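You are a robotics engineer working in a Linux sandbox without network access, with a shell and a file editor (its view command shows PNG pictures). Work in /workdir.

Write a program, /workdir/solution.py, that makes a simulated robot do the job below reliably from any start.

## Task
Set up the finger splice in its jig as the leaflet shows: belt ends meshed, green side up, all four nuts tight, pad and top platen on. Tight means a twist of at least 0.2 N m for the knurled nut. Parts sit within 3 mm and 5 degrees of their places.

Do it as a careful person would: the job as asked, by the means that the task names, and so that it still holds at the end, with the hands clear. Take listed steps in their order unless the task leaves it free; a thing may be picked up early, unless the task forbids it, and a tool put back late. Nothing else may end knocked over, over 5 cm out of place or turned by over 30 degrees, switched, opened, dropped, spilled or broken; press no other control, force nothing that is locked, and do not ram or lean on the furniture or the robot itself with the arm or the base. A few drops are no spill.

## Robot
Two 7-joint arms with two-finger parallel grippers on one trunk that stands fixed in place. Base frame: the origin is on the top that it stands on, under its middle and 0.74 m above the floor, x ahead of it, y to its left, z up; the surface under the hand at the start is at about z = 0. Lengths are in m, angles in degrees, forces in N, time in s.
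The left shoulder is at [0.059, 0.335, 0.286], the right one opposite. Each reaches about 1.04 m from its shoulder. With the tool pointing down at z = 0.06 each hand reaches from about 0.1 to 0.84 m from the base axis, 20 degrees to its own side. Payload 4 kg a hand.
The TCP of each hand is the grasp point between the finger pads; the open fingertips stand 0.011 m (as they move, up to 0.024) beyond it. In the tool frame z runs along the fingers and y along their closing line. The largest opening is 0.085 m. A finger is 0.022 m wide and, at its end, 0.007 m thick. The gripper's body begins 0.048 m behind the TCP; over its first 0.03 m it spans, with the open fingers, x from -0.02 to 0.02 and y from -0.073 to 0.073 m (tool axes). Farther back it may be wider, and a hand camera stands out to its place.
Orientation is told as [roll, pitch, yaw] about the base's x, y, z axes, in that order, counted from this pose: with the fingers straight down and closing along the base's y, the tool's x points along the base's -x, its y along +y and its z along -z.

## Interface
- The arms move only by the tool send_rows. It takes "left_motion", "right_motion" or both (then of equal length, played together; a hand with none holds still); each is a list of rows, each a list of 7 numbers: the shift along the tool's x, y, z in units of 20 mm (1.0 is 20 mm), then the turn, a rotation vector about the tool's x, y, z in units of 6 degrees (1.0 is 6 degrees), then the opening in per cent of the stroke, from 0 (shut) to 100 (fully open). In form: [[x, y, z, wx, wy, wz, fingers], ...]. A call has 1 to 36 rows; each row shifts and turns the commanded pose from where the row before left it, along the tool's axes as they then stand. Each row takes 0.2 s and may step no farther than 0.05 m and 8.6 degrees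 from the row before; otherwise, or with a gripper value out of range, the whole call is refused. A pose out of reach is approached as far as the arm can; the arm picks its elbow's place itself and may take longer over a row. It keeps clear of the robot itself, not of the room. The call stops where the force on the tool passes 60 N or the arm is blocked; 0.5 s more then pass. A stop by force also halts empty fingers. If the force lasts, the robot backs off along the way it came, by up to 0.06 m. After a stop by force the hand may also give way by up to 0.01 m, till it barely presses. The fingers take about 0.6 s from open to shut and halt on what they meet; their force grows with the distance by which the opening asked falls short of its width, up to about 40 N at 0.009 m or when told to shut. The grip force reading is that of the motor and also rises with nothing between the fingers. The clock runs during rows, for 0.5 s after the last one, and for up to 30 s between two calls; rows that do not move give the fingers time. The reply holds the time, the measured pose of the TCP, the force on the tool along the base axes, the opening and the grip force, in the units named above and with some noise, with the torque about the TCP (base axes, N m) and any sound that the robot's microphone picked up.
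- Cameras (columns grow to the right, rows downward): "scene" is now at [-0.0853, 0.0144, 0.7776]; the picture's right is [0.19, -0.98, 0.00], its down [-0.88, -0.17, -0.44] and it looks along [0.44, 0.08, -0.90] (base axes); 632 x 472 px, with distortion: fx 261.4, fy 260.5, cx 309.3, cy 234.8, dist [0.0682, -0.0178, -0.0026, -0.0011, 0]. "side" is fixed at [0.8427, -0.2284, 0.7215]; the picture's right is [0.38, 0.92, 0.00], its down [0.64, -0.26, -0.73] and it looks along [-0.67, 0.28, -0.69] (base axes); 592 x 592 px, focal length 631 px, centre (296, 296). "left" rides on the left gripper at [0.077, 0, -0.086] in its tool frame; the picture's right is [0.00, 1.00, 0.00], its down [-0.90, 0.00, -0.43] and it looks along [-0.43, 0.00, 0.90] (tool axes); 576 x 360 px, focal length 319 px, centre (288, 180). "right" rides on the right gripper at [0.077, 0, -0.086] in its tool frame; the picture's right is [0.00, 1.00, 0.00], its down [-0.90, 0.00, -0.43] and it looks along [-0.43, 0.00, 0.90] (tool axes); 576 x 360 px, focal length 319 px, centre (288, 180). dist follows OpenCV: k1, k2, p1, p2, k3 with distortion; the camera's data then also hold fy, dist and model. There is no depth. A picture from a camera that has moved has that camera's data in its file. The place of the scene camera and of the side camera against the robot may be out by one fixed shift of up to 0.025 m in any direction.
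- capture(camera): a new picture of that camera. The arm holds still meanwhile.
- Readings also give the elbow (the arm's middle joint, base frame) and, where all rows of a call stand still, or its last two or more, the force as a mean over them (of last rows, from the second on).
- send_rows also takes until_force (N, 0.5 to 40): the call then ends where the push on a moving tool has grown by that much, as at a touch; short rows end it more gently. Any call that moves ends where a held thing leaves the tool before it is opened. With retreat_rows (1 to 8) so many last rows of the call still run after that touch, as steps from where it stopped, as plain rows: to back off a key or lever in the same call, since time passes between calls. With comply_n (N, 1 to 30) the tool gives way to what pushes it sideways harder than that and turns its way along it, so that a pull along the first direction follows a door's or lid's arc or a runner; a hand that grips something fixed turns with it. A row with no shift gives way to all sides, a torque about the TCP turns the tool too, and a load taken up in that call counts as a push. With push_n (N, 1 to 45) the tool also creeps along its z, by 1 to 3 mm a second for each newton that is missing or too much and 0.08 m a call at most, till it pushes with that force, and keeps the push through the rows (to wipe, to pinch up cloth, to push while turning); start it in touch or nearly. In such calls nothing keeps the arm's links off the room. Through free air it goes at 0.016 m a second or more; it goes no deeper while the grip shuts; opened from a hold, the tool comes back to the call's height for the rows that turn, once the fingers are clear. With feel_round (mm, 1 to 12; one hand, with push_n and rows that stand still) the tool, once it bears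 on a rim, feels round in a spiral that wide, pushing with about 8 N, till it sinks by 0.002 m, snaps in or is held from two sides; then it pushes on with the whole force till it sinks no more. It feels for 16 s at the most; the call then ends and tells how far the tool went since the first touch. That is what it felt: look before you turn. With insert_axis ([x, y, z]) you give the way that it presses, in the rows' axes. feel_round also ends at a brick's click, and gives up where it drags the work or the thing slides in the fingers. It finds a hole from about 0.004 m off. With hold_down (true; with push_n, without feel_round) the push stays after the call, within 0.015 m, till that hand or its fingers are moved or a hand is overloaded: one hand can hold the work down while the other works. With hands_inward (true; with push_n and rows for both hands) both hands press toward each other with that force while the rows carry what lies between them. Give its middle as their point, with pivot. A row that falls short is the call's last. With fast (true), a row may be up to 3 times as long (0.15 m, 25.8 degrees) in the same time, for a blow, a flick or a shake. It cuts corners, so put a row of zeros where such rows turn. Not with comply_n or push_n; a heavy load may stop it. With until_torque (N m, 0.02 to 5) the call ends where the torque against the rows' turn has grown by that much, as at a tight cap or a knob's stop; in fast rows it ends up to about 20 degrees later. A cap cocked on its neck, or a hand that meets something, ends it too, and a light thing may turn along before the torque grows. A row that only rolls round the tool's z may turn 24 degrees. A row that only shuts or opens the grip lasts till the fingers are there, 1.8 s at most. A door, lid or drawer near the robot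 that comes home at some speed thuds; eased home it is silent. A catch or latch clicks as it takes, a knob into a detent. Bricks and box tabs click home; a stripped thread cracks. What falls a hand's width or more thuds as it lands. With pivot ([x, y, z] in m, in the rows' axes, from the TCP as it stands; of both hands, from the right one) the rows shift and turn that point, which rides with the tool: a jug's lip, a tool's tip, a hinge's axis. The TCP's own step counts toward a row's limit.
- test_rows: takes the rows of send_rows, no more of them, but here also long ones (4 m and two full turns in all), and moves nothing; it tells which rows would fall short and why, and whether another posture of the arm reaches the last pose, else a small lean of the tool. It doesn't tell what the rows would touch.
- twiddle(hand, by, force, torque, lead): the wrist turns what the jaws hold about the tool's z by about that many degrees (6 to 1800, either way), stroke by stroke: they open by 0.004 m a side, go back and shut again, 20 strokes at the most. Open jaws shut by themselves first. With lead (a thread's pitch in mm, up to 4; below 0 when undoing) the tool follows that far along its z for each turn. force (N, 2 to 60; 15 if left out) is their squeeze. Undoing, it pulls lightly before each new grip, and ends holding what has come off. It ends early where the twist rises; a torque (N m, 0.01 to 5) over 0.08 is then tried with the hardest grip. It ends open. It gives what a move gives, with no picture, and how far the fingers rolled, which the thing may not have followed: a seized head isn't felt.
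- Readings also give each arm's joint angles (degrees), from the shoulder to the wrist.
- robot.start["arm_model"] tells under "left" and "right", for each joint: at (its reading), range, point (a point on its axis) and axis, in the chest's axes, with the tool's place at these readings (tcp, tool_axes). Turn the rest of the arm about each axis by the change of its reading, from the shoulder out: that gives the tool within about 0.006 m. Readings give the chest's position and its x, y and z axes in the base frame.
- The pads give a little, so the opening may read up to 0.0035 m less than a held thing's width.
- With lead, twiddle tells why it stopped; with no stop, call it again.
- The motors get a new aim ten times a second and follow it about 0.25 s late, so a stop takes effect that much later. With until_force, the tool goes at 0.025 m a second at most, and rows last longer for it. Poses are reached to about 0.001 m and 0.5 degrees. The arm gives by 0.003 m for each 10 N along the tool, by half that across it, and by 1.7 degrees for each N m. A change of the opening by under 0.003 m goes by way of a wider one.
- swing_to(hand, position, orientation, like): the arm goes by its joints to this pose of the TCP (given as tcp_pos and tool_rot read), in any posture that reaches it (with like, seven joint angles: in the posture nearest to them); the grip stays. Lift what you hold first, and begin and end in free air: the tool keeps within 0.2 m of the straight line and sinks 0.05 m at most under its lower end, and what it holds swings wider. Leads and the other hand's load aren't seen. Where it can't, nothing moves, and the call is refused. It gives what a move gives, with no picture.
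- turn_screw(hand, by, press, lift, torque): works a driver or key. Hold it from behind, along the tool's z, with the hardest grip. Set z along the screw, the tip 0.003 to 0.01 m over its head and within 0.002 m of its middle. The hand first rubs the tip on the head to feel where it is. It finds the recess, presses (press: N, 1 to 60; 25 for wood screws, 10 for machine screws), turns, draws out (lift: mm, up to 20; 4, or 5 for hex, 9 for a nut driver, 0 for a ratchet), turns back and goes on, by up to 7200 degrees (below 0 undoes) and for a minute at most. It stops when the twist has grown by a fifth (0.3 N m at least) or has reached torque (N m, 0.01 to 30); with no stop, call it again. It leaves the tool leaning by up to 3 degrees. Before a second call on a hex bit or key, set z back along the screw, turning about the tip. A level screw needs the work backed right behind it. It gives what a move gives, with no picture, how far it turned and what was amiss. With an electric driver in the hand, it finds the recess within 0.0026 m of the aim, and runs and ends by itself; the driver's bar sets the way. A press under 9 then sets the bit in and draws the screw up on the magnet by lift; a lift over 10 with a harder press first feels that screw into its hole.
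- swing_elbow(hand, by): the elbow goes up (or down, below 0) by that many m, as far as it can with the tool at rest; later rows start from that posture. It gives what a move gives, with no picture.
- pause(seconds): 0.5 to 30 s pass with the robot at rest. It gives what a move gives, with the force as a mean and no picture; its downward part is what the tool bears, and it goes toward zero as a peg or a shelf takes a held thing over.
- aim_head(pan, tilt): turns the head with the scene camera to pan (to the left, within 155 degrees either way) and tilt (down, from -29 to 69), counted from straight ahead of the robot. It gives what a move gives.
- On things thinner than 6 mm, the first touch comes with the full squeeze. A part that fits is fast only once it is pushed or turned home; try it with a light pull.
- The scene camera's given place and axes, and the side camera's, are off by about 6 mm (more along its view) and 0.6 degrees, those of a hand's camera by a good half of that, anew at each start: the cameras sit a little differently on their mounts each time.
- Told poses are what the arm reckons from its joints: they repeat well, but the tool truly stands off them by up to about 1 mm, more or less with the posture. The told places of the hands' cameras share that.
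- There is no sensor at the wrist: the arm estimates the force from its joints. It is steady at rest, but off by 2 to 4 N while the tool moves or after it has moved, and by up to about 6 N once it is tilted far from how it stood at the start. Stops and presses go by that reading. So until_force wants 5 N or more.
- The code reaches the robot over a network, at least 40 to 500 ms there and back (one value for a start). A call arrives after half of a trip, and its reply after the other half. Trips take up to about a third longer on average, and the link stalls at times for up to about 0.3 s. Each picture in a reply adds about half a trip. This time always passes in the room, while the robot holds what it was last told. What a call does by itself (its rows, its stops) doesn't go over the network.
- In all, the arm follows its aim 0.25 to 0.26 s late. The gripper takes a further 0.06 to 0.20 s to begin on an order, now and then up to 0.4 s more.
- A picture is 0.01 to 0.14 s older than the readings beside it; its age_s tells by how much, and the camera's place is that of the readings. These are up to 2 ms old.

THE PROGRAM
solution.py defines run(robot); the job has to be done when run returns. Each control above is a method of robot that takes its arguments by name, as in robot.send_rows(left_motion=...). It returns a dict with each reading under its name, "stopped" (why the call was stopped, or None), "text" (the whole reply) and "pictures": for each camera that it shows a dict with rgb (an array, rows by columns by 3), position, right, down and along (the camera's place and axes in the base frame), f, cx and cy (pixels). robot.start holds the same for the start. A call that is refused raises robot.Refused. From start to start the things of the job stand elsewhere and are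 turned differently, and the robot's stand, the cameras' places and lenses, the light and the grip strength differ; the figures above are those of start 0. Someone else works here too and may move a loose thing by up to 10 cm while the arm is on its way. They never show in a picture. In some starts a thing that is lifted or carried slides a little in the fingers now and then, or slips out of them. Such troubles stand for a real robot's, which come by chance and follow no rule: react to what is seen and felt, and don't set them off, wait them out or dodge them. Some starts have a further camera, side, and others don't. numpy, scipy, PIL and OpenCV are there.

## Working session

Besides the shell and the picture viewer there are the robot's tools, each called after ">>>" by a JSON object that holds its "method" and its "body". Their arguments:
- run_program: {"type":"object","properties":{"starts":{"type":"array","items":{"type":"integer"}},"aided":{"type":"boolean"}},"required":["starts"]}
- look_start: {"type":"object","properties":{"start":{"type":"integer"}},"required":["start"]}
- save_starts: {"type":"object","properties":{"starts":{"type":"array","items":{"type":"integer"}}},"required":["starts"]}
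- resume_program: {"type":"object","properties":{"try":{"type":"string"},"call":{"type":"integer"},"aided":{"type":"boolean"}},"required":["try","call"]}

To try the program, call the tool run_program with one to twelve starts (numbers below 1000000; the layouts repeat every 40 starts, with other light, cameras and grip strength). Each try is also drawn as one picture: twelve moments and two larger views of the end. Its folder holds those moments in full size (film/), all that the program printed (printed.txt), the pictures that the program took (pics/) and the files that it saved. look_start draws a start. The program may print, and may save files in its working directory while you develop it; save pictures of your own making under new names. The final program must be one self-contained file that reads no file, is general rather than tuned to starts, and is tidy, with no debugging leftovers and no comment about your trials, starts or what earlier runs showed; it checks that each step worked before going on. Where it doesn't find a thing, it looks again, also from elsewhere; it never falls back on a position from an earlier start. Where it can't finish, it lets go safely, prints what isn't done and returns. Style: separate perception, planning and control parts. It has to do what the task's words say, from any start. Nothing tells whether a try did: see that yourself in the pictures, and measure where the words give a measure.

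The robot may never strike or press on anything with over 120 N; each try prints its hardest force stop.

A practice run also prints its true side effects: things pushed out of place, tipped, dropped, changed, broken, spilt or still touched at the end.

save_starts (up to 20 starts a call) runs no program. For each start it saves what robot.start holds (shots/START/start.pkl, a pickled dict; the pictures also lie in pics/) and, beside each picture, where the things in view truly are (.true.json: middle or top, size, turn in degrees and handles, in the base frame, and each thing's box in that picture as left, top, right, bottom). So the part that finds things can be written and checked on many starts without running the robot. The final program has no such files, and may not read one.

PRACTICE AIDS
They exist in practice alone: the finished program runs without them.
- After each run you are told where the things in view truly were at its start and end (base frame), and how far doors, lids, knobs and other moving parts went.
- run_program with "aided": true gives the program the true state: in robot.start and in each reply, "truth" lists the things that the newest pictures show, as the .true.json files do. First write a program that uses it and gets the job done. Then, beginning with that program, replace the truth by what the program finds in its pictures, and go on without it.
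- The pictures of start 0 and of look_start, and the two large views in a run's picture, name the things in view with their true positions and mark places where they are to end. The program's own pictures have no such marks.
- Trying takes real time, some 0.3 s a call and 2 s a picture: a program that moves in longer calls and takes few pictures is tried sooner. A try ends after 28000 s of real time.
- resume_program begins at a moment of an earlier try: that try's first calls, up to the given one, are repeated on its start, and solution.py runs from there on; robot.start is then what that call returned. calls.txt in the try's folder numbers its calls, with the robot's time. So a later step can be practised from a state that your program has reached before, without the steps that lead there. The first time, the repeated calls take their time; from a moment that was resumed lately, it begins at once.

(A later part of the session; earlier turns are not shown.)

View /workdir/runs/040_start70/film.png

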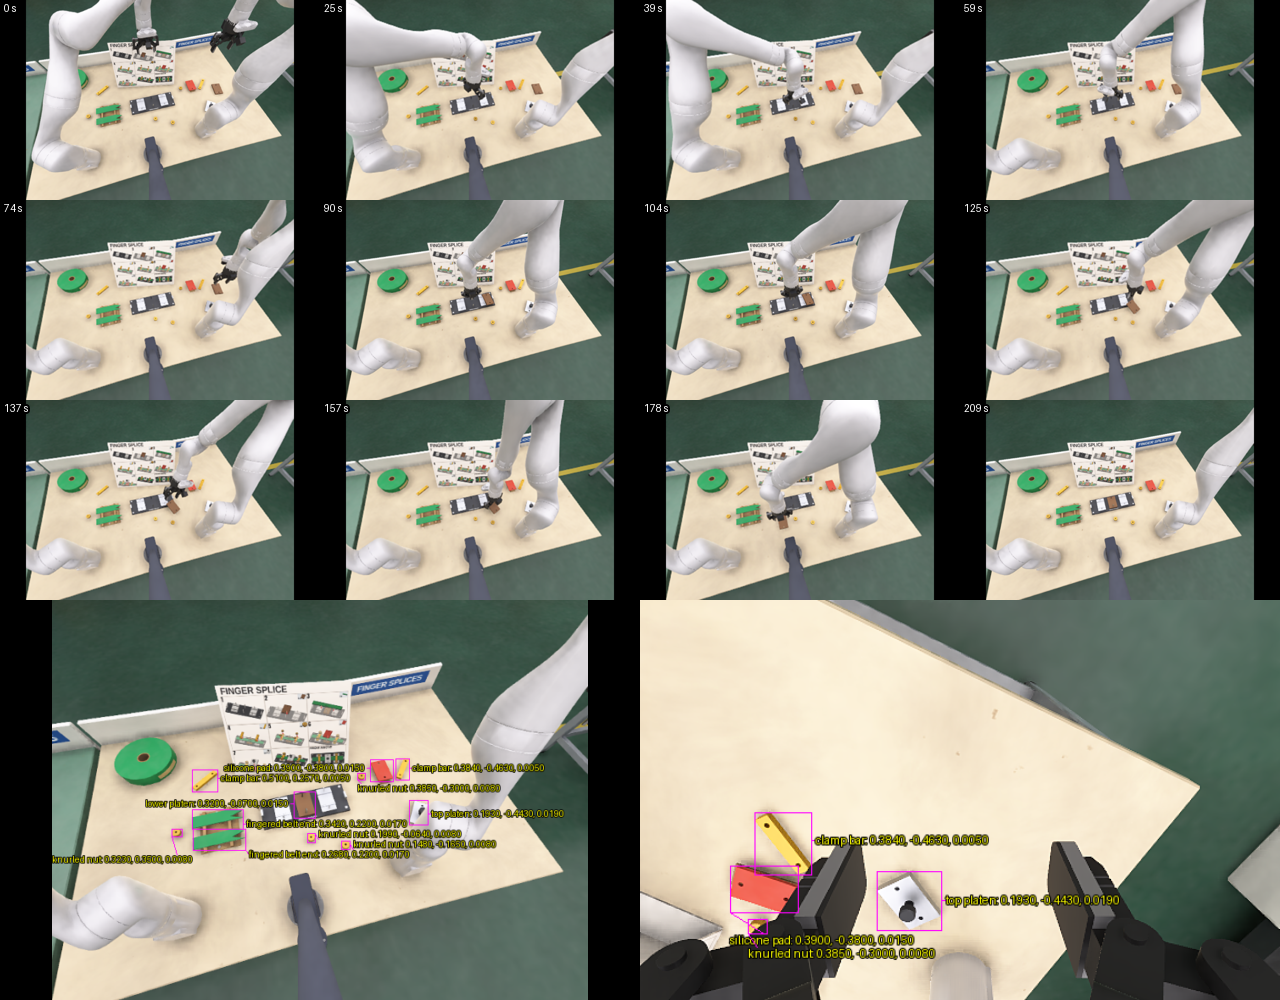

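```bash
cd /workdir/dev; cp -r src src_040; ./build.sh final; python3 - < lint.py; cat src/6_job.py
```

```text
2281 lines
once: ['__add__']
# ======================================================================================================
# The job
# ======================================================================================================

AMPLE_TWIST = 0.26                  # the 0.2 N m of a tight nut, and a margin
STROKE = 8.6 * KNURL_TOOTH          # not whole teeth, so that the knurl shows whether the nut has followed
SNUG_GAP = 0.8 * MM                 # left under a bar's first nut, so that the bar stays level for the second
SEATED_GAP = 2.5 * MM               # the most that a picture shows under a nut that is down
NUDGES = np.array([(0, 0), (0, 0), (0, 0.5), (0, -0.5), (0.6, 0), (-0.6, 0), (0, 1), (0, -1)]) * MM
TRIES_PER_SEAT = 15
# Where to look for a part that is hidden: distance and direction from the shoulder, outward in degrees.
LOOKOUTS = ((0.23, 30), (0.23, -50), (0.23, 110), (0.48, 0), (0.48, -50), (0.48, 110), (0.64, -25), (0.64, 25))


class Job:
    def __init__(self, robot):
        self.robot = robot
        self.arms = [Arm(robot, side) for side in ('left', 'right')]
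        self.world = World()
        self.planner = Planner(self.world, self.arms)
        self.scene_shift = np.zeros(3)

    def do(self):
        """Takes the leaflet's steps in their order, and goes on after a mishap."""
        self.get_bearings()
        tries, mishap = collections.Counter(), False
        while seat := self.world.next_seat():
            tries[seat] += 1
            if tries[seat] > TRIES_PER_SEAT:
                raise GivingUp(f'the {seat.kind.name} could not be put in its place')
            try:
                if mishap:
                    self.recover(seat)
                    mishap = False
                    if tries[seat] % 4 == 0:
                        self.park_all()         # to come at it in a fresh posture
                self.work_on(seat)
            except Trouble as trouble:
                print(f'Trying again: {trouble}.')
                mishap = True
        self.park_all()

    def work_on(self, seat):
        if not seat.filled:
            self.bring(seat)
        if seat.filled:
            if seat.kind is NUT:
                self.run_down(seat)
            seat.done, self.world.mislaid = True, None

    def undone(self):
        seats = self.world.seats
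        return ([f'{seat.kind.name} not in place' for seat in seats if not seat.filled]
                + ['nut not tight' for seat in seats if seat.kind is NUT and seat.filled and not seat.tight])

    # -------------------------------------------------------------------------------- moving about

    def move(self, arm, tool):
        """Takes an arm to a pose in free air, the other one parked; tells whether there was a way."""
        legs = self.planner.space(arm).route(tool)
        if legs is None or not self.make_way(arm).can_go(sum(legs, []), arm.jaws):
            return False
        arm.go(*legs)
        return True

    def make_way(self, arm):
        for other in self.arms:
            if other is not arm:
                self.park(other)
        return arm

    def park(self, arm):
        if arm.parked:
            return
        arm.raise_elbow()
        legs = self.planner.space(arm).route(arm.chain.parked)
        if legs and arm.can_go(sum(legs, []), arm.jaws):
            arm.go(*legs)
        else:
            self.climb(arm)
        if not gap(arm.tool, arm.chain.parked)[0] < 0.02 or abs(arm.joints[[2, 4]]).max() > 75 * DEG:
            arm.swing_to_parked()
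        arm.parked = True

    def park_all(self):
        for arm in self.arms:
            self.park(arm)

    @staticmethod
    def climb(arm):
        """Lifts the hand over the leaflet's height, drawing it in where it is far out."""
        arm.go(line(arm.tool, arm.chain.raised(arm.tool, 0.37)))

    # -------------------------------------------------------------------------------- finding things

    def scene_view(self, picture=None):
        picture = picture or self.robot.capture(camera='scene')['pictures']['scene']
        return View(picture, shifted(told_camera(picture), self.scene_shift))

    def get_bearings(self):
        """Finds the jig and the leaflet, measures both hand cameras against the jig, and notes the parts."""
        world = self.world
        for arm in self.arms:
            self.climb(arm)
        self.park_all()
        for aim in (None, (0, 62), (35, 55), (-35, 55)):
            if aim:
                self.robot.aim_head(pan=aim[0], tilt=aim[1])
            view = self.scene_view()
            world.jig = find_jig(view, (0.45, 0), 0.55)
            if world.jig is not None:
                world.leaflet = find_leaflet(view, world.jig)
            if world.leaflet is not None:
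                break
        if world.jig is None:
            raise Trouble('the jig was not found')
        seen_jig, seen_leaflet = world.jig, world.leaflet
        for arm in sorted(self.arms, key=lambda arm: -norm(arm.chain.shoulder - world.jig[:3, 3])):
            self.measure_camera(arm)
            self.scene_shift = (world.jig - seen_jig)[:3, 3]
            if seen_leaflet is not None:
                world.leaflet = shifted(seen_leaflet, self.scene_shift)
        if world.jig is seen_jig:
            raise Trouble('neither hand camera made out the jig')
        world.note(self.scene_view(view.picture), world.jig[:3, 3], 0.6)

    def measure_camera(self, arm):
        """Looks at the jig with the hand turned in several ways, which shows how its camera really sits."""
        world, told_mount, sightings = self.world, arm.mount, []
        spots = apply(world.jig, [(u * MM, 0, 0) for u in (0, 30, -30, 60, -60, 90, -90)])
        spot = min(spots, key=lambda spot: arm.chain.strain(pose(spot + 0.1 * UP, POINTING_DOWN)))
        for twist, height in ((0, 0.17), (100, 0.1), (0, 0.1), (-100, 0.1), (50, 0.13), (-50, 0.13), (150, 0.13)):
            if len(sightings) < 4 and self.move(arm, arm.chain.upright(spot + UP * height, twist * DEG)):
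                view = arm.look()
                arm.tint = view.tint if arm.tint is None else arm.tint
                rough = world.jig if sightings else find_jig(view, world.jig[:3, 3], 0.06)
                fit = rough is not None and fit_jig(view, nearest_like(2, rough, world.jig), reach=12)
                if fit and fit.share > 0.8:
                    sightings.append((arm.tool, inverse(view.camera) @ fit.pose))
                    arm.mount, world.jig = calibrate(told_mount, sightings)

    def look_around(self, arm, half):
        """Notes the parts that a hand's camera sees around the spot it points at."""
        view = arm.look()
        self.world.note(view, view.aim, half)
        return view

    def look_over_jig(self):
        """Looks at the whole jig from its two long sides; yields after each look."""
        for side in SIGNS:
            tool = self.world.jig @ level_pose(0, 19 * MM * side, 0.13, side * 90 * DEG) @ pose(axes=POINTING_DOWN)
            for arm in sorted(self.arms, key=lambda arm: arm.parked):
                if self.move(arm, tool):
                    yield self.look_around(arm, 0.25)
                    break

    def lookouts(self):
        """Looks for parts from ever more places; yields after each look."""
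        for arm in self.arms:
            if not arm.parked and self.move(arm, arm.chain.upright(arm.tool[:3, 3] * (1, 1, 0) + 0.25 * UP, 0)):
                yield self.look_around(arm, 0.3)
        if self.world.mislaid:
            yield from self.look_over_jig()
        self.park_all()
        self.world.parts.clear()        # what was known has led nowhere, and may be wrong
        yield self.world.note(self.scene_view(), self.world.jig[:3, 3], 0.7)
        for arm in self.arms:
            yield self.look_around(arm, 0.42)
        for (reach, azimuth), arm in itertools.product(LOOKOUTS, self.arms):
            angle = azimuth * DEG * np.sign(arm.chain.shoulder[1])
            spot = apply(level_pose(*arm.chain.shoulder[:2], 0, angle), (reach, 0, 0.33))
            if self.move(arm, arm.chain.upright(spot, 0)):
                yield self.look_around(arm, 0.42)

    def jig_in(self, view, part_solid):
        """The jig's pose as this very view shows it, for comparison with a part in the same view."""
        world = self.world
        fit = fit_jig(view, world.jig, (world.seated() + part_solid).grown(2 * MM), reach=5)
        return fit.pose if fit.good and gap(fit.pose, world.jig)[0] < 5 * MM else world.jig

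    # -------------------------------------------------------------------------------- taking a part

    def plan_for(self, seat, arms, parts):
        """The best plan to bring one of these parts nearer to the seat that the robot confirms, or None."""
        def plans():
            yield from itertools.islice(self.planner.direct_plans(arms, parts, seat), 12)
            yield from itertools.islice(self.planner.fetch_plans(arms, parts, seat, self.scene_view()), 20)
            yield from itertools.islice(self.planner.drag_plans(arms, parts), 8)

        if not parts:
            return None
        for arm in arms:
            if not arm.parked:
                arm.raise_elbow()
        return next((plan for plan in plans() if self.make_way(plan.arm).can_go(plan.path, plan.grip.opening)), None)

    def choose(self, seat, lookouts):
        """A plan for the seat. Goes on looking for parts as long as there is none."""
        for _ in itertools.chain([None], lookouts):
            plan = self.plan_for(seat, self.arms, self.world.next_parts(seat.kind))
            if plan:
                return plan
        raise GivingUp(f'no {seat.kind.name} was found in reach')

    def take(self, seat):
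        """Goes to a part for the seat, makes sure of where it lies, and lifts it."""
        lookouts, plan = self.lookouts(), None
        for _ in range(10):
            sought = plan or self.choose(seat, lookouts)
            arm = sought.arm
            arm.jaws = sought.grip.opening
            arm.go(*sought.approach)
            plan = self.plan_for(seat, [arm], self.world.check(arm.look(), sought.part))
            if not plan:
                self.planner.failures.append(sought.part.pose @ sought.grip.hold)
            elif max(np.divide(gap(arm.tool, plan.approach[-1][-1]), (40 * MM, 35 * DEG))) < 1:
                self.grasp(plan)
                return plan
        raise Trouble(f'no {seat.kind.name} stayed where it was seen')

    def grasp(self, plan):
        arm, part, grip, world = plan.arm, plan.part, plan.grip, self.world
        tool = part.pose @ grip.hold
        self.planner.failures.append(tool)
        arm.jaws = grip.opening
        arm.go(*plan.approach)
        arm.settle(above(part.pose) @ grip.hold, 3)
        doubt = 6 * MM * part.askew
        if arm.feel(shifted(tool, (2 * MM + doubt) * UP), 9) and arm.tool[2, 3] > tool[2, 3] + 3 * MM + doubt:
            raise Trouble(f'the fingers met something on their way to the {part.kind.name}')
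        world.parts.remove(part)
        seen = world.exact(arm.look(), part, world.loose_solid(exact=True))
        if not seen and (part.askew or part.kind.tip):
            seen = part             # it is seen at a flat angle from here, which often tells nothing
        play = (12 * MM, np.pi) if part.askew else (6 * MM, 15 * DEG)
        if not seen or max(np.divide(gap(seen.pose, part.pose), play)) > 1:
            raise Trouble(f'the {part.kind.name} is not between the fingers')
        if part.askew:
            tool = shifted(tool, (seen.pose - part.pose)[:3, 3] * (1, 1, 0))
            arm.settle(shifted(tool, UP * (arm.tool - tool)[2, 3]), 2)
            if arm.feel(shifted(tool, -4 * MM * UP), 7, 2 * MM):
                arm.rise(2.5 * MM)
        else:
            arm.settle(seen.pose @ grip.hold, 1.3)
        if grip.drags:
            self.drag(plan)
        else:
            self.pick_up(arm, grip)
        self.planner.failures.pop()

    def drag(self, plan):
        """Presses the shut fingers on the part under them, and slides it to the plan's goal."""
        arm = plan.arm
        arm.feel(shifted(arm.tool, -4 * MM * UP), 7, 2 * MM)
        arm.send(line(arm.tool, shifted(arm.tool, (plan.goal - plan.part.pose)[:3, 3]), 3 * MM), push_n=10)
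        self.world.parts.append(Part(plan.part.kind, plan.goal, 10 * MM))
        arm.rise(CARRY_HEIGHT)

    def pick_up(self, arm, grip):
        """Shuts the fingers on the part between them, and lifts it."""
        if not arm.shut(grip):
            raise Trouble(f'the fingers did not hold the {grip.kind.name}')
        lifted = above(arm.load_pose) @ grip.hold
        if arm.feel(shifted(arm.tool, 12 * MM * UP), 18):
            arm.release()
            raise Trouble(f'the {grip.kind.name} did not come free')
        arm.go(line(arm.tool, lifted, 20 * MM))
        arm.grip = grip.placing
        self.check_grip(arm)

    @staticmethod
    def check_grip(arm):
        """Measures how the part sits in the fingers. Gives the view."""
        view = arm.look()
        fit = not arm.grip.span and fit_held(view, arm.grip.kind, arm.load_pose)
        if fit and fit.good:
            arm.grip = replace(arm.grip, hold=inverse(fit.pose) @ arm.tool)
        return view

    # -------------------------------------------------------------------------------- placing a part

    def carry(self, arm, goals):
        """Carries the held part to above one of the goals. Gives that goal, or None if there is no way."""
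        for slack in (2 * MM, 8 * MM):
            way = self.planner.space(arm, slack).carry(arm.joints, arm.tool, arm.grip, goals)
            if way and arm.can_go(sum(way[1], []) + way[2], arm.jaws):
                arm.go(*way[1])
                return way[0]
            arm.raise_elbow()
        return None

    def put_down(self, arm, stops):
        """Leaves the held part at one of the stops on the bench or, with no way there, where it is."""
        stop = self.carry(arm, stops)
        if stop is not None:
            self.check_grip(arm)
            arm.settle(above(stop) @ arm.grip.hold, 4)
        tool = shifted(arm.tool, -UP * arm.load_pose[2, 3])
        if not arm.feel(shifted(tool, 5 * MM * UP), 10):
            tips = apply(arm.tool, finger_reach(arm.width) * UP)
            arm.feel(shifted(arm.tool, -(tips[2] + 2 * MM) * UP), 7, 2 * MM)
        self.world.parts.append(Part(arm.grip.kind, levelled(arm.load_pose), (10 if arm.grip.span else 3) * MM))
        arm.release()
        arm.go(line(arm.tool, arm.tool @ pose(-25 * MM * UP), 10 * MM))
        arm.rise(CARRY_HEIGHT - 20 * MM)

    def line_up(self, arm, place):
        """Holds the part at a place over the jig, going by pictures that show both. Gives the jig's pose."""
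        for _ in range(4):
            view = self.check_grip(arm)
            jig = self.jig_in(view, arm.grip.load.at(arm.tool))
            target = jig @ place @ arm.grip.hold
            error, height = arm.error(target), (arm.tool - target)[2, 3]
            if height > 5 * MM:
                arm.settle(shifted(target, UP * height), 3)
                if arm.feel(target, 10):
                    raise Trouble(f'the {arm.grip.kind.name} met something over the jig')
                continue
            arm.settle(target)
            if error < 4:
                break
        return jig

    def put_in(self, arm, seat, goal):
        """Puts the held part in its seat, and lets go of it."""
        seat.fitter = arm
        if self.carry(arm, [goal]) is None:
            self.planner.failures.append(shifted(arm.tool, UP * (seat.kind.stand - CARRY_HEIGHT)))
            raise Trouble(f'there is no way to carry the {seat.kind.name} to its place')
        place = inverse(self.world.jig) @ goal
        if seat.kind is NUT:
            place = place @ level_pose(0, 0, 0, self.wind_back(arm, goal, FIRST_TURN))
        for x, y in NUDGES:
            stages = [place @ pose((x, y, 0)) @ stage for stage in (*seat.way_in, pose())]
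            jig = self.line_up(arm, shifted(stages[0], UP * (seat.entry + 3 * MM - place[2, 3])))
            waiting = arm.tool
            *way_in, seated = (jig @ stage @ arm.grip.hold for stage in stages)
            if self.start_nut(arm, seated) if seat.kind is NUT else self.lower(arm, way_in, seated):
                arm.release()
                return
            arm.rise((waiting - arm.tool)[2, 3])
        raise Trouble(f'the {seat.kind.name} did not go into its place')

    @staticmethod
    def lower(arm, way_in, seated):
        """Takes the part along its way in, and down till it bears; tells whether that is in its seat."""
        if any(arm.feel(stage, 9, 2 * MM) for stage in way_in):
            return False
        if way_in:
            arm.settle(way_in[-1])
        pressed = shifted(seated, -2.5 * MM * UP)
        arm.send(line(arm.tool, seated, 2 * MM) + line(seated, pressed, 2 * MM) + [pressed], until_force=9)
        return arm.tool[2, 3] < seated[2, 3] + 2.2 * MM

    def sits(self, arm, seat):
        """Whether the hand's camera shows a part lying true in the seat."""
        world, view = self.world, arm.look()
        jig = self.jig_in(view, seat.kind.solid.at(world.jig @ seat.pose))
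        cover = world.seated().grown(-0.5 * MM) + world.seated(seat.kind.colour).grown(2 * MM)
        return lies_true(view, seat, jig, cover)

    def bring(self, seat):
        """Takes a part to the seat, or to a stop on the way there."""
        plan = self.take(seat)
        arm = plan.arm
        if not plan.seated:
            if arm.grip:
                self.put_down(arm, [plan.goal])
            return
        self.put_in(arm, seat, plan.goal)
        if seat.kind is not NUT:
            arm.rise(CARRY_HEIGHT - seat.pose[2, 3])
            if not self.sits(arm, seat):
                raise Trouble(f'the {seat.kind.name} does not lie true in its place')
        seat.filled = True

    # -------------------------------------------------------------------------------- after a mishap

    def recover(self, seat):
        """Frees the working arm, and looks at what has become of the part."""
        world, at_jig = self.world, False
        world.mislaid = seat.kind
        for arm in self.arms:
            if arm.parked:
                continue
            at_jig = not arm.grip and world.over_jig(arm.tool, 60 * MM)
            self.free(arm, seat)
            if at_jig and not seat.filled:
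                seat.filled = self.nut_on(arm, seat) is not None if seat.kind is NUT else self.sits(arm, seat)
            if not seat.filled:
                self.look_around(arm, 0.25)
        if not seat.filled and (at_jig or world.missing(seat.kind)):
            for _ in self.look_over_jig():
                if not world.missing(seat.kind):
                    break

    def free(self, arm, seat):
        """Lifts the hand clear, and lays what it still holds on a free spot of the bench."""
        if not arm.grip:
            arm.release()
        lift = CARRY_HEIGHT + 30 * MM - arm.tool[2, 3]
        if lift > 0 and arm.feel(shifted(arm.tool, lift * UP), 20):
            arm.release()
            arm.rise(lift)
        if arm.grip:
            self.put_down(arm, self.planner.free_stops(seat, self.scene_view()))

    # -------------------------------------------------------------------------------- the nuts

    def wind_back(self, arm, stud, stroke):
        """Turns the hand round a stud to gain room for a clockwise stroke. Gives the angle that it went."""
        space = self.planner.space(arm)
        arm.raise_elbow()
        for bias in (8, 28, -22, -52):
            angle = stroke / 2 + bias * DEG - arm.twist
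            back = orbit(arm.tool, stud, angle)
            path = back + orbit(back[-1], stud, -stroke)
            if space.trail(arm.joints, path, arm.body, space.solid) is not None and arm.can_go(path, arm.jaws):
                arm.go(back)
                return angle
        raise Trouble('the wrist has no room to turn the nut')

    def start_nut(self, arm, seated):
        """Sets the nut on its stud and gives it a first turn. Tells whether the thread then holds it."""
        touching = shifted(seated, UP * (THREAD_START - BAR_TOP))
        arm.feel(shifted(touching, -3.5 * MM * UP), 6, 1 * MM)
        if arm.tool[2, 3] > touching[2, 3] + 2.6 * MM:
            return False
        stud = seated @ inverse(arm.grip.hold)
        pressing = shifted(arm.tool, -1 * MM * UP)
        arm.send([pressing] + orbit(pressing, stud, -FIRST_TURN, PITCH))
        low = arm.tool[2, 3]
        arm.feel(shifted(arm.tool, 6 * MM * UP), 11, 1.5 * MM)
        if arm.tool[2, 3] < low + 2 * MM:
            return True
        arm.rise(4 * MM)
        arm.go(orbit(arm.tool, stud, FIRST_TURN))
        return False

    def nut_on(self, arm, seat):
        """The nut on a stud as the hand's camera shows it: its pose, the gap under it, its knurl's angle; or None."""
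        view = arm.look()
        stud = self.jig_in(view, NUT.solid.at(self.world.jig @ seat.pose)) @ seat.pose
        fit = best_fit(view, NUT, shifted(stud, 2 * MM * UP), spread_of(0.15, 0.15, 3, 0.1, 0.1, 1),
                       [pose(), pose(3 * MM * UP)], reach=10)
        return (fit.pose, (inverse(stud) @ fit.pose)[2, 3], knurl_angle(view, fit.pose)) if fit.good else None

    def straddle(self, seat):
        """Puts open fingers round the nut on a stud. Gives the arm, and what it sees of the nut."""
        stud = self.world.jig @ seat.pose
        lift = UP * (NUT.tip_height + finger_reach(NUT.width))
        for arm in self.arms:
            if not arm.parked and norm((arm.tool - stud)[:2, 3]) < 5 * MM:
                break
        else:
            arm = self.reach_over(above(stud)[:3, 3] + lift, seat.fitter)
        for _ in range(2):
            seen = self.nut_on(arm, seat)
            if seen is None:
                seat.clear()
                raise Trouble('there is no nut on the stud')
            target = pose(seen[0][:3, 3] + lift, turn(UP * (yaw_of(arm.tool) + np.pi)) @ POINTING_DOWN)
            height = arm.tool[2, 3] - target[2, 3]
            if height < 5 * MM:
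                break
            arm.settle(shifted(target, UP * height), 3)
            arm.set_jaws(NUT.width + 13 * MM)
            if arm.feel(target, 9):
                raise Trouble('the fingers met something on their way to the nut')
        arm.settle(target, 1.3)
        return arm, *seen

    def reach_over(self, point, first):
        """Takes an arm to this point over the jig, with the hand upright: the first one if it can."""
        for arm in self.arms:
            if not arm.parked and arm.tool[2, 3] < point[2] - 5 * MM:
                arm.rise(point[2] - arm.tool[2, 3])
        for arm in sorted(self.arms, key=lambda arm: arm is not first):
            for twist in (np.clip(arm.twist, -1, 1), 0, 1.5, -1.5):
                if self.move(arm, arm.chain.upright(point, twist)):
                    return arm
        raise Trouble('no arm reaches the stud')

    def run_down(self, seat):
        """Runs a started nut down. When both nuts of its bar are down, tightens them."""
        arm, mate = self.screw_down(seat), self.world.mate(seat)
        for nut in (seat, mate):
            if mate.filled and not nut.tight:
                arm = self.tighten(nut)
        arm.rise(CARRY_HEIGHT - BAR_TOP)

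    def screw_down(self, seat):
        """Turns a nut till it is nearly down. Gives the arm that did it."""
        before, resisted = np.inf, False
        for _ in range(6):
            arm, nut, space_below, _ = self.straddle(seat)
            if space_below < (SEATED_GAP if resisted else SNUG_GAP + 0.5 * MM):
                return arm
            if space_below > max(before - 0.5 * MM, SEATED_GAP):
                self.start_again(arm, seat, nut)
                before, resisted = np.inf, False
            else:
                before, resisted = space_below, arm.twiddle(min(space_below - SNUG_GAP, 2.9 * MM) / PITCH * 2 * np.pi)
        raise Trouble('the nut did not run down')

    def tighten(self, seat):
        """Gives a nut strokes with the hardest grip till its knurl shows that the fingers slip. Gives the arm.

        A stroke that slips still takes the nut on a little, so a weak grip goes on till these gains are ample.
        """
        arm, nut, _, knurl = self.straddle(seat)
        self.wind_back(arm, nut, STROKE)
        gains = []                  # of the latest strokes, all of which slipped
        for _ in range(20):
            force, before = arm.wrench(nut, STROKE), knurl
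            arm, nut, space_below, knurl = self.straddle(seat)
            gain = (before - knurl + KNURL_TOOTH / 2) % KNURL_TOOTH - KNURL_TOOTH / 2
            gains = gains + [gain] if -0.15 < gain / KNURL_TOOTH < 0.35 else []
            if len(gains) > 1 and NUT_FRICTION * force + NUT_STIFFNESS * sum(gains[1:]) > AMPLE_TWIST:
                break
        if len(gains) < 2 or space_below > SEATED_GAP:
            raise Trouble('the nut did not come tight')
        seat.tight = True
        return arm

    def start_again(self, arm, seat, nut):
        """Lifts a nut that does not follow the thread off its stud, and starts it anew."""
        seat.clear()
        self.pick_up(arm, Grip(NUT, inverse(nut) @ arm.tool))
        self.put_in(arm, seat, self.world.jig @ seat.pose)
        seat.filled = True

    def let_go(self):
        """Leaves the bench safely after giving up."""
        for arm in self.arms:
            with contextlib.suppress(Trouble, self.robot.Refused):
                if not arm.parked:
                    self.free(arm, self.world.next_seat())
                    self.park(arm)


def run(robot):
    job = Job(robot)
    try:
        job.do()
        print('The splice is set up.')
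    except (Trouble, GivingUp, robot.Refused) as reason:
        job.let_go()
        print(f'Stopped, as {reason}. Not done: {", ".join(job.undone()) or "parking the arms"}.')
```

```bash
cd /workdir/dev; cat src/4_planning.py
```

```text
# ======================================================================================================
# Planning
# ======================================================================================================

CARRY_HEIGHT = 70 * MM              # of a part's foot; clears all that lies on the bench or in the jig
RELEASE_PLAY = 4 * MM


class Chain:
    """An arm's joints, and the way in which they follow a path of the tool."""

    def __init__(self, model, chest):
        self.zero, self.limits = np.radians(model['at']), np.radians(model['range'])
        self.points = apply(chest, model['point'])
        axes = np.array(model['axis']) @ chest[:3, :3].T
        self.axes = axes / norm(axes, axis=1)[:, None]
        self.tool = chest @ pose(model['tcp'], np.transpose(model['tool_axes']))
        self.shoulder = np.append(self.points[0, :2], self.points[1, 2])
        self.column = Boxes.post(*self.shoulder[:2], 47 * MM, self.shoulder[2] + 50 * MM)
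        aside = level_pose(*self.shoulder[:2], 0, np.sign(self.shoulder[1]) * 65 * DEG)
        self.parked = aside @ level_pose(0.45, 0, 0.33, np.pi) @ pose(axes=POINTING_DOWN)
        upper, lower = norm(np.diff(self.points[[1, 3, 5]], axis=0), axis=1)
        bends = np.array([self.limits[3, 1] - 1 * DEG, 14 * DEG])
        self.near, self.far = np.sqrt(upper ** 2 + lower ** 2 + 2 * upper * lower * np.cos(bends))

    def forward(self, joints):
        """The tool's pose, and each joint's point and axis."""
        spin, shift, points, axes = np.eye(3), np.zeros(3), [], []
        for point, axis, angle in zip(self.points, self.axes, joints - self.zero):
            points.append(spin @ point + shift)
            axes.append(spin @ axis)
            spin = spin @ turn(axis * angle)
            shift = points[-1] - spin @ point
        return pose(shift, spin) @ self.tool, np.array(points), np.array(axes)

    def follow(self, joints, path):
        """The joint angles along a path, by the least joint motion; None if they leave their good range."""
        margins = np.array([4, 4, 55, 0.5, 55, 3, 6]) * DEG
        low = np.minimum(self.limits[:, 0] + margins, joints - 0.2 * DEG)
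        high = np.maximum(self.limits[:, 1] - margins, joints + 0.2 * DEG)
        trail = []
        for target in path:
            for _ in range(2):
                tool, points, axes = self.forward(joints)
                error = np.append(target[:3, 3] - tool[:3, 3], turn_vector(target[:3, :3] @ tool[:3, :3].T))
                rates = np.hstack([np.cross(axes, tool[:3, 3] - points), axes])
                step = rates @ np.linalg.solve(rates.T @ rates + 1e-6 * np.eye(6), error)
                joints = joints + step
            if abs(step).max() > 0.1 or (joints < low).any() or (joints > high).any():
                return None
            trail.append(joints)
        return trail

    def links(self, joints):
        shoulder, elbow, wrist = self.forward(joints)[1][[1, 3, 5]]
        return Boxes.rod(shoulder, elbow, 0.048) + Boxes.rod(elbow, wrist, 0.045)

    def strain(self, *tools):
        """A cost that grows toward the ends of the arm's reach, and is infinite beyond them."""
        spans = [norm(apply(tool, WRIST) - self.shoulder) for tool in tools]
        spare = min(min(spans) - self.near, self.far - max(spans))
        return 0.8 * max(0.0, 1 - spare / 0.04) if spare > 0 else np.inf

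    def raised(self, tool, height):
        """A tool pose lifted to a height, and drawn in as far as it must be to stay in reach."""
        tool = shifted(tool, UP * max(0.0, height - tool[2, 3]))
        *outward, rise = apply(tool, WRIST) - self.shoulder
        share = min(1.0, np.sqrt((self.far - 0.04) ** 2 - rise ** 2) / norm(outward))
        return shifted(tool, np.append(outward, 0) * (share - 1))

    def azimuth(self, tool):
        x, y, _ = apply(tool, WRIST) - self.shoulder
        return np.arctan2(y, x)

    def twist(self, tool):
        """How far the hand is turned from the middle of its range, where its camera is on the outside."""
        return wrapped(yaw_of(tool) - self.azimuth(tool))

    def upright(self, point, twist):
        """The pose of the tool pointing down at a point, with that twist."""
        tool = pose(point, POINTING_DOWN)
        return pose(point, turn(UP * (twist - self.twist(tool))) @ POINTING_DOWN)


def sweep(start, end, centre, angle, bend):
    """Poses from start to end that turn by angle about the vertical.

    The wrist goes straight with bend 0, and on an arc round centre with bend 1.
    """
    ends = [complex(*(apply(frame, WRIST) - centre)[:2]) for frame in (start, end)]
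    swing = np.angle(ends[1] / ends[0])
    lean = turn_vector(turn(-UP * angle) @ end[:3, :3] @ start[:3, :3].T)

    def at(k):
        arc = (abs(ends[0]) * (1 - k) + abs(ends[1]) * k) * np.exp(1j * (np.angle(ends[0]) + swing * k))
        wrist = (ends[0] * (1 - k) + ends[1] * k) * (1 - bend) + arc * bend
        axes = turn(UP * angle * k) @ turn(lean * k) @ start[:3, :3]
        x, y = (centre - axes @ WRIST)[:2] + (wrist.real, wrist.imag)
        return pose((x, y, start[2, 3] * (1 - k) + end[2, 3] * k), axes)

    speed = 6 * norm(np.diff([at(k)[:3, 3] for k in np.linspace(0, 1, 7)], axis=0), axis=1).max()
    count = int(max(speed / (42 * MM), np.hypot(angle, norm(lean)) / (7.5 * DEG))) + 1
    return [at(k) for k in np.arange(1, count + 1) / count]


def orbit(tool, axis_frame, angle, pitch=0.0):
    """Poses that carry the tool round a frame's z axis by angle, rising by pitch for each turn."""
    count = int(abs(angle) / (8.2 * DEG)) + 1
    local = inverse(axis_frame) @ tool
    return [axis_frame @ level_pose(0, 0, pitch * a / (2 * np.pi), a) @ local
            for a in angle * np.arange(1, count + 1) / count]


def above(frame):
    """A part's pose, lifted to where it is carried."""
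    return shifted(frame, UP * (max(CARRY_HEIGHT - frame[2, 3], 35 * MM) + 50 * MM * np.sin(slope_of(frame))))


@dataclass(eq=False)
class Grip:
    """A way to hold a part."""
    kind: Kind
    hold: np.ndarray                # the tool in the part's frame
    play: float = 0.0               # between each open jaw and the part
    cost: float = 0.0
    righted: 'Grip' = None          # how a part that has fallen is held as it is set down again
    span: float = None              # of the part between the open jaws, if that is not its width
    drags: bool = False             # whether the shut fingers only press on the part

    @property
    def placing(self):
        return self.righted or self

    @property
    def width(self):
        return self.span or self.kind.width

    @property
    def opening(self):
        return self.width + 2 * self.play

    @cached_property
    def hand(self):
        """The hand on its way down and as it shuts, in the tool frame."""
        return gripper(self.opening) + fingers(self.width)

    @property
    def load(self):
        return self.kind.solid.at(inverse(self.hold))


def leaning_tool(lean):
    """The axes of the tool leaning about its closing line, away from its camera."""
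    return turn((0, lean, 0)) @ POINTING_DOWN


@lru_cache
def grips_of(kind, lean, places):
    axes = leaning_tool(lean)
    corner = np.array([HALF_FINGER * (1 - lean / (45 * DEG)), 0, kind.tip_height])
    tool = pose(corner + axes @ (HALF_FINGER, 0, -finger_reach(kind.width)), axes)
    yaws = np.arange(0, 360, 180 if kind.symmetry else 15) * DEG
    return [Grip(kind, level_pose(place, 0, 0, yaw) @ tool, 7 * MM, 4 * lean + 0.25 * rank)
            for rank, place in enumerate(places) for yaw in yaws]


def leaning_grips(kind, places, greatest_lean=60):
    return [grip for lean in range(0, greatest_lean + 1, 10) for grip in grips_of(kind, lean * DEG, places)]


def endwise_grips(kind):
    """Grips on the two ends of a nut that lies on its side, for where there is no room beside it."""
    if kind is NUT_ON_HEAD:
        return []
    middle = apply(nut_at_rest(kind), NUT.height / 2 * UP)
    return [Grip(kind, level_pose(middle[0], 0, height * MM, 90 * DEG) @ grip.hold, 7 * MM,
                 grip.cost + 4 + 0.1 * height, span=NUT.height)
            for grip in leaning_grips(NUT_ON_SIDE, (0.0,), 40) for height in (2, 11)]


@lru_cache
def righting_grips(kind, righted):
    """Grips with which a toppled nut is taken, turned up from one way of resting to another, and set down."""
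    change = nut_at_rest(righted) @ inverse(nut_at_rest(kind))
    head = apply(nut_at_rest(kind), NUT_HEAD[1:].mean() * UP)
    reach = finger_reach(kind.width)
    corners = [(HALF_FINGER * s, 0, reach) for s in SIGNS]
    grips = []
    for lean, facing in itertools.product(np.arange(-40, 61, 10) * DEG, SIGNS):
        last_lean = lean - facing * (kind.tip - righted.tip)
        if -41 * DEG < last_lean < 61 * DEG:
            axes = np.diag([facing, facing, 1]) @ leaning_tool(lean)
            holds = [pose(head - axes @ (x * MM, 0, reach - depth * MM), axes)
                     for depth in range(8, -3, -1) for x in (0, 2, -2, 4, -4)]
            holds = [hold for hold in holds
                     if min(apply(frame, corners)[:, 2].min() for frame in (hold, change @ hold)) > 0.6 * MM]
            cost = abs(lean + last_lean - 25 * DEG) + 0.3 * (lean > last_lean) + 2 * righted.tip
            grips += [Grip(kind, spin @ hold, 7 * MM, cost, Grip(righted, change @ hold))
                      for hold in holds[:1] for spin in like_poses(kind, pose())]
    return grips


def upright_grips(part, grips):
    """These grips for a flat part that lies askew, with the hand upright: across its width or, if it stands
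    steeply, on its upper edge. It is set down with the hand leaning to the side, so that it falls on its back."""
    kind = part.kind
    level = inverse(part.pose) @ levelled(part.pose)
    roll = np.arctan2(*part.pose[2, 1:3])
    lean_over = turn((-np.clip(roll, -40 * DEG, 40 * DEG), 0, 0))
    lowest = apply(inverse(level), kind.rim)[:, 2].min()
    upright = []
    for grip in grips:
        corners = [(grip.hold[0, 3], s * kind.width / 2, z) for s in SIGNS for z in (0, kind.height)]
        _, y, z = apply(inverse(level), corners).T
        across = z.min() + 1 * MM, np.ptp(y)
        on_edge = z.max() - kind.tip_height - min(0.45 * kind.width, 14 * MM), kind.height
        for height, span in [across] * int(abs(roll) < 45 * DEG) + [on_edge] * int(abs(roll) > 35 * DEG):
            clearance = height - lowest + (span / 2 + 12 * MM) * abs(lean_over[2, 1])
            righted = Grip(kind, pose(clearance * UP, lean_over) @ grip.hold, span=span)
            upright.append(Grip(kind, level @ pose((0, y.mean(), height)) @ grip.hold, grip.play, grip.cost + 0.3,
                                righted, np.ptp(y)))
    return upright


def dragging_grips(part):
    """Ways to press the shut fingers on a flat part."""
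    if part.blur or part.kind in NUTS or slope_of(part.pose) > 30 * DEG:
        return []
    solid = part.kind.solid
    point = apply(part.pose, UP * (solid.centre + solid.half)[:, 2].max()) + UP * finger_reach(0)
    tools = [level_pose(*point, yaw * DEG) @ pose(axes=POINTING_DOWN) for yaw in range(0, 360, 45)]
    return [Grip(part.kind, inverse(part.pose) @ tool, span=1 * MM, drags=True) for tool in tools]


def seating_grips(part):
    """The grips with which a part may go into the jig. A nut has to be held upright, to be turned."""
    kind = part.kind
    return [] if kind.tip or part.askew else leaning_grips(kind, kind.grip_places, 0 if kind is NUT else 40)


def fetching_grips(part):
    """The grips with which a part may be moved on the bench."""
    kind = part.kind
    if kind.tip:
        return [grip for righted in NUTS if 0 <= kind.tip - righted.tip < 91 * DEG
                for grip in righting_grips(kind, righted)] + endwise_grips(kind)
    grips = leaning_grips(kind, kind.grip_places + kind.spare_places)
    if part.askew and kind is not NUT:
        grips += upright_grips(part, grips)
    if kind is TOP_PLATEN:
        grips += [replace(grip, kind=kind, span=KNOB_HEAD.width, cost=grip.cost + 0.6)
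                  for grip in leaning_grips(KNOB_HEAD, (0.0,))]
    return grips


@dataclass(eq=False)
class Plan:
    """How an arm takes a part to a goal."""
    arm: object
    part: Part
    grip: Grip
    goal: np.ndarray                # the part's pose there
    seated: bool                    # whether the goal is its seat, or a stop on the bench
    approach: list                  # legs, each a list of tool poses
    path: list                      # all tool poses of the plan


class Space:
    """The room in which one arm moves, while the other is parked."""

    def __init__(self, world, arm, other, slack):
        self.world, self.arm, self.chain = world, arm, arm.chain
        far_arm = other.chain
        self.leaflet = world.leaflet_solid.grown(4 * MM - slack)
        robot = (TRUNK + self.chain.column + far_arm.column + gripper(FULL_OPENING).at(far_arm.parked)
                 + Boxes.rod(far_arm.shoulder + 0.1 * UP, apply(far_arm.parked, WRIST), 0.05))
        upright = self.leaflet + robot.grown(4 * MM - slack)
        built = world.built.grown(-1 * MM - slack / 4) + BENCH.grown(-3 * MM - slack)
        self.solid = upright + built
        self.wide = upright.grown(14 * MM) + built

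    def trail(self, joints, path, body, solid):
        """The joint angles at the end of a path, or None if the arm cannot go it with that body."""
        if body.at(*path).touch(solid):
            return None
        trail = self.chain.follow(joints, path)
        if trail is None or sum(map(self.chain.links, trail[::-3]), Boxes()).touch(self.leaflet):
            return None
        return trail[-1]

    def detours(self, start, end):
        """Yields the poses to pass between start and end: none, above them, or beside one of them."""
        yield []
        for height in (0.2, 0.36):
            yield [self.chain.raised(frame, height) for frame in (start, end) if frame[2, 3] < height]
        sides = [shifted(frame, (x, y, 0.05)) for frame in (start, end) for x, y in circle(0.16, 8)]
        sides.sort(key=lambda side: gap(start, side)[0] + gap(side, end)[0])
        yield from ([side] for side in sides if self.chain.strain(side) < 0.5)

    def routes(self, joints, start, end, body):
        """Yields legs from start to end, the plainest first, with the joint angles at their end."""
        chain = self.chain
        solid = self.solid if body.at(start, end).touch(self.wide) else self.wide
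        for stops, bend, other_way in itertools.product(self.detours(start, end), (1, 0), (False, True)):
            legs = []
            for first, last in zip([start] + stops, stops + [end]):
                angle = wrapped(yaw_of(last) - yaw_of(first))
                if abs(angle) > 20 * DEG:
                    angle = (chain.twist(last) - chain.twist(first)
                             + wrapped(chain.azimuth(last) - chain.azimuth(first)))
                    angle -= other_way * np.copysign(2 * np.pi, angle)
                legs.append(sweep(first, last, chain.shoulder, angle, bend))
            reached = self.trail(joints, sum(legs, []), body, solid)
            if reached is not None:
                yield legs, reached

    def route(self, end):
        """Legs that take the arm, with what it holds, to a tool pose; None if there are none."""
        return next(self.routes(self.arm.joints, self.arm.tool, end, self.arm.body), (None,))[0]

    def dip_cost(self, hand, tool, hover):
        """What it costs to lower the hand from hover to tool; infinite if it does not fit there."""
        cost = self.chain.strain(tool, hover)
        if np.isinf(cost):
            return cost
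        hand = hand.at(tool, hover)
        if hand.touch(self.wide):
            cost += np.inf if hand.touch(self.solid) else 0.7
        return cost + 0.05 * self.chain.twist(tool) ** 2

    def grasp(self, part, grip):
        """The cost of taking a part with a grip, and the grip, narrower where that is needed."""
        tool, hover = part.pose @ grip.hold, above(part.pose) @ grip.hold
        cost = self.dip_cost(grip.hand, tool, hover)
        if np.isinf(cost):
            return cost, grip
        distance, angle = gap(self.arm.tool, hover)
        cost += distance + 0.03 * angle + 0.3 * (part.blur > 0) + 0.3 * self.arm.parked
        if part.blur:
            return cost + grip.cost, grip
        others = self.world.loose_solid(but=part, exact=True).grown(1 * MM)
        options = [(np.inf if option.hand.at(tool).touch(others) else
                    option.cost + 4 * self.world.clutter(part, tool, option.opening), option)
                   for option in (grip, replace(grip, play=2.5 * MM, cost=grip.cost + 0.5))]
        extra, grip = min(options, key=lambda option: option[0])
        return cost + extra, grip

    def placing_cost(self, grip, goal):
        return self.dip_cost(replace(grip, play=RELEASE_PLAY).hand, goal @ grip.hold, above(goal) @ grip.hold)

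    def carry(self, joints, start, grip, goals):
        """Goal, legs and way down for a part held at the tool pose start; None if there is no way."""
        body = gripper(grip.width) + grip.load
        costs = [self.placing_cost(grip, goal) + np.dot(gap(start, goal @ grip.hold), (1, 0.1)) for goal in goals]
        for goal in [goals[k] for k in np.argsort(costs)[:3] if np.isfinite(costs[k])]:
            hover = above(goal) @ grip.hold
            down = line(hover, goal @ grip.hold)
            for legs, reached in itertools.islice(self.routes(joints, start, hover, body), 2):
                if self.chain.follow(reached, down + line(down[-1], hover)):
                    return goal, legs, down
        return None


class Planner:
    """Chooses arm, grip and route."""

    def __init__(self, world, arms):
        self.world, self.arms = world, arms
        self.failures = []          # tool poses at which a grasp went wrong

    def space(self, arm, slack=0.0):
        """The arm's room. What was planned with none has some slack left when it comes to be done."""
        return Space(self.world, arm, next(other for other in self.arms if other is not arm), slack)

    def choices(self, arms, parts, grips, goals):
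        """The cheapest ways to take one of the parts, as (space, part, grip)."""
        choices = []
        for space, part in itertools.product(map(self.space, arms), parts):
            for grip in grips(part):
                cost, grip = space.grasp(part, grip)
                if np.isfinite(cost):
                    cost += min(space.placing_cost(grip.placing, goal) for goal in goals[::1 + len(goals) // 12])
                    cost += 2 * sum(max(np.divide(gap(part.pose @ grip.hold, failure), (6 * MM, 20 * DEG))) < 1
                                    for failure in self.failures)
                    choices.append((cost, space, part, grip))
        choices.sort(key=lambda choice: choice[0])
        return [choice[1:] for choice in choices[:30] if np.isfinite(choice[0])]

    def plans(self, arms, parts, grips, goals, seated):
        """Yields plans that take one of the parts to one of the goals, the best first."""
        for space, part, grip in self.choices(arms, parts, grips, goals) if goals else ():
            arm, hover = space.arm, above(part.pose) @ grip.hold
            dip = line(hover, part.pose @ grip.hold) + line(part.pose @ grip.hold, hover)
            body = gripper(max(grip.opening, arm.width))
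            for legs, joints in itertools.islice(space.routes(arm.joints, arm.tool, hover, body), 2):
                lifted = arm.chain.follow(joints, dip)
                carry = lifted and space.carry(lifted[-1], hover, grip.placing, goals)
                if carry:
                    goal, onward, down = carry
                    yield Plan(arm, part, grip, goal, seated, legs, sum(legs + [dip] + onward + [down], []))
                    break

    def seat_poses(self, seat):
        return like_poses(seat.kind, self.world.jig @ seat.pose)

    def direct_plans(self, arms, parts, seat):
        """Plans that take a part straight to its seat."""
        return self.plans(arms, parts, seating_grips, self.seat_poses(seat), True)

    def fetch_plans(self, arms, parts, seat, view):
        """Plans that move a part to a stop on the bench, from where it can be taken to its seat."""
        return self.plans(arms, parts, fetching_grips, self.free_stops(seat, view), False)

    def drag_plans(self, arms, parts):
        """Plans that drag a part for which the fingers have no room: into the open, else toward the jig's side."""
        def aside(frame):
            return abs((inverse(self.world.jig) @ frame)[1, 3])

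        for part in filter(dragging_grips, parts):
            others = self.world.fixtures + self.world.loose_solid(but=part)
            solid, heading = part.kind.solid, turn(UP * yaw_of(part.pose))
            goals = [shifted(part.pose, heading @ (x, y, 0)) for x, y in circle(35 * MM, 16)]
            goals = [goal for goal in goals
                     if not solid.grown(-2.4 * MM).at(*line(part.pose, goal, 8 * MM)).touch(others)]
            for room in (22 * MM, 12 * MM):
                roomy = [goal for goal in goals if not solid.grown(room).at(goal).touch(others)]
                yield from self.plans(arms, [part], dragging_grips, roomy, False)
            outward = [goal for goal in goals if aside(goal) > aside(part.pose) + 15 * MM]
            yield from self.plans(arms, [part], dragging_grips, outward, False)

    def free_stops(self, seat, view):
        """Poses on bare bench, near the jig, from which an upright hand takes a part to this seat with ease."""
        kind, world = seat.kind, self.world
        taken = world.fixtures + world.loose_solid()
        reach = abs(kind.outline).max(0) + (15 * MM, 27 * MM)
        room = Boxes((0, 0, 0.02), np.eye(3), (*reach, 0.02))
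        floor = np.array([(x, y, 0) for x in np.linspace(-1, 1, 15) * reach[0]
                          for y in np.linspace(-1, 1, 7) * reach[1]])
        upright = grips_of(kind, 0, kind.grip_places)[:2]
        served = [(space, grip) for space in map(self.space, self.arms) for grip in upright
                  if any(np.isfinite(space.placing_cost(grip, goal)) for goal in self.seat_poses(seat))]
        places = apply(world.jig, [(x, y, 0) for x, y in itertools.product(np.arange(-.45, .46, .03), repeat=2)])
        stops, used = [], []
        for place in sorted(places[places[:, 0] > 0.12], key=lambda place: norm(place - world.jig[:3, 3])):
            if len(used) < 6 and all(norm(place - other) > 0.1 for other in used):
                frames = like_poses(kind, level_pose(*place, yaw_of(world.jig)))
                if kind.symmetry:
                    frames = [frames[0] @ level_pose(0, 0, 0, yaw * DEG) for yaw in range(0, 360, 30)]
                frames = [frame for frame in frames if not room.at(frame).touch(taken)
                          and bare_bench(view, apply(frame, floor), taken).all()]
                if any(space.placing_cost(grip, frame) < 0.5 for space, grip in served for frame in frames):
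                    used.append(place)
                    stops += frames
        return stops
```

```bash
cd /workdir/dev; head -40 ../solution.py; grep -n -i -E "trial|earlier|debug|truth|aided|open\(|pickle|start [0-9]|TODO" ../solution.py; awk 'length>120' ../solution.py | wc -l; cp ../solution.py final_041.py
```

```text
"""Sets up a finger splice in its jig, in the leaflet's order: lower platen, two meshed belt ends,
two clamp bars, four nuts, pad, top platen.

Parts of this file: geometry, models, perception, planning, control, the job.
Lengths are in m, angles in radians. A pose is a 4 x 4 matrix, in the base frame unless said otherwise.
"""
import collections
import contextlib
import itertools
from dataclasses import dataclass, replace
from functools import cached_property, lru_cache

import cv2
import numpy as np
from scipy.ndimage import gaussian_filter1d, map_coordinates
from scipy.optimize import least_squares
from scipy.spatial.transform import Rotation

# ======================================================================================================
# Geometry
# ======================================================================================================

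MM = 1e-3
DEG = np.pi / 180
UP = np.array([0.0, 0.0, 1.0])
POINTING_DOWN = np.diag([-1.0, 1.0, -1.0])
norm = np.linalg.norm


def turn(vector):
    """Rotation matrix of a rotation vector."""
    return cv2.Rodrigues(np.array(vector, float))[0]


def turn_vector(matrix):
    return cv2.Rodrigues(np.array(matrix))[0].ravel()


def pose(position=(0, 0, 0), axes=None):
    result = np.eye(4)
0
```

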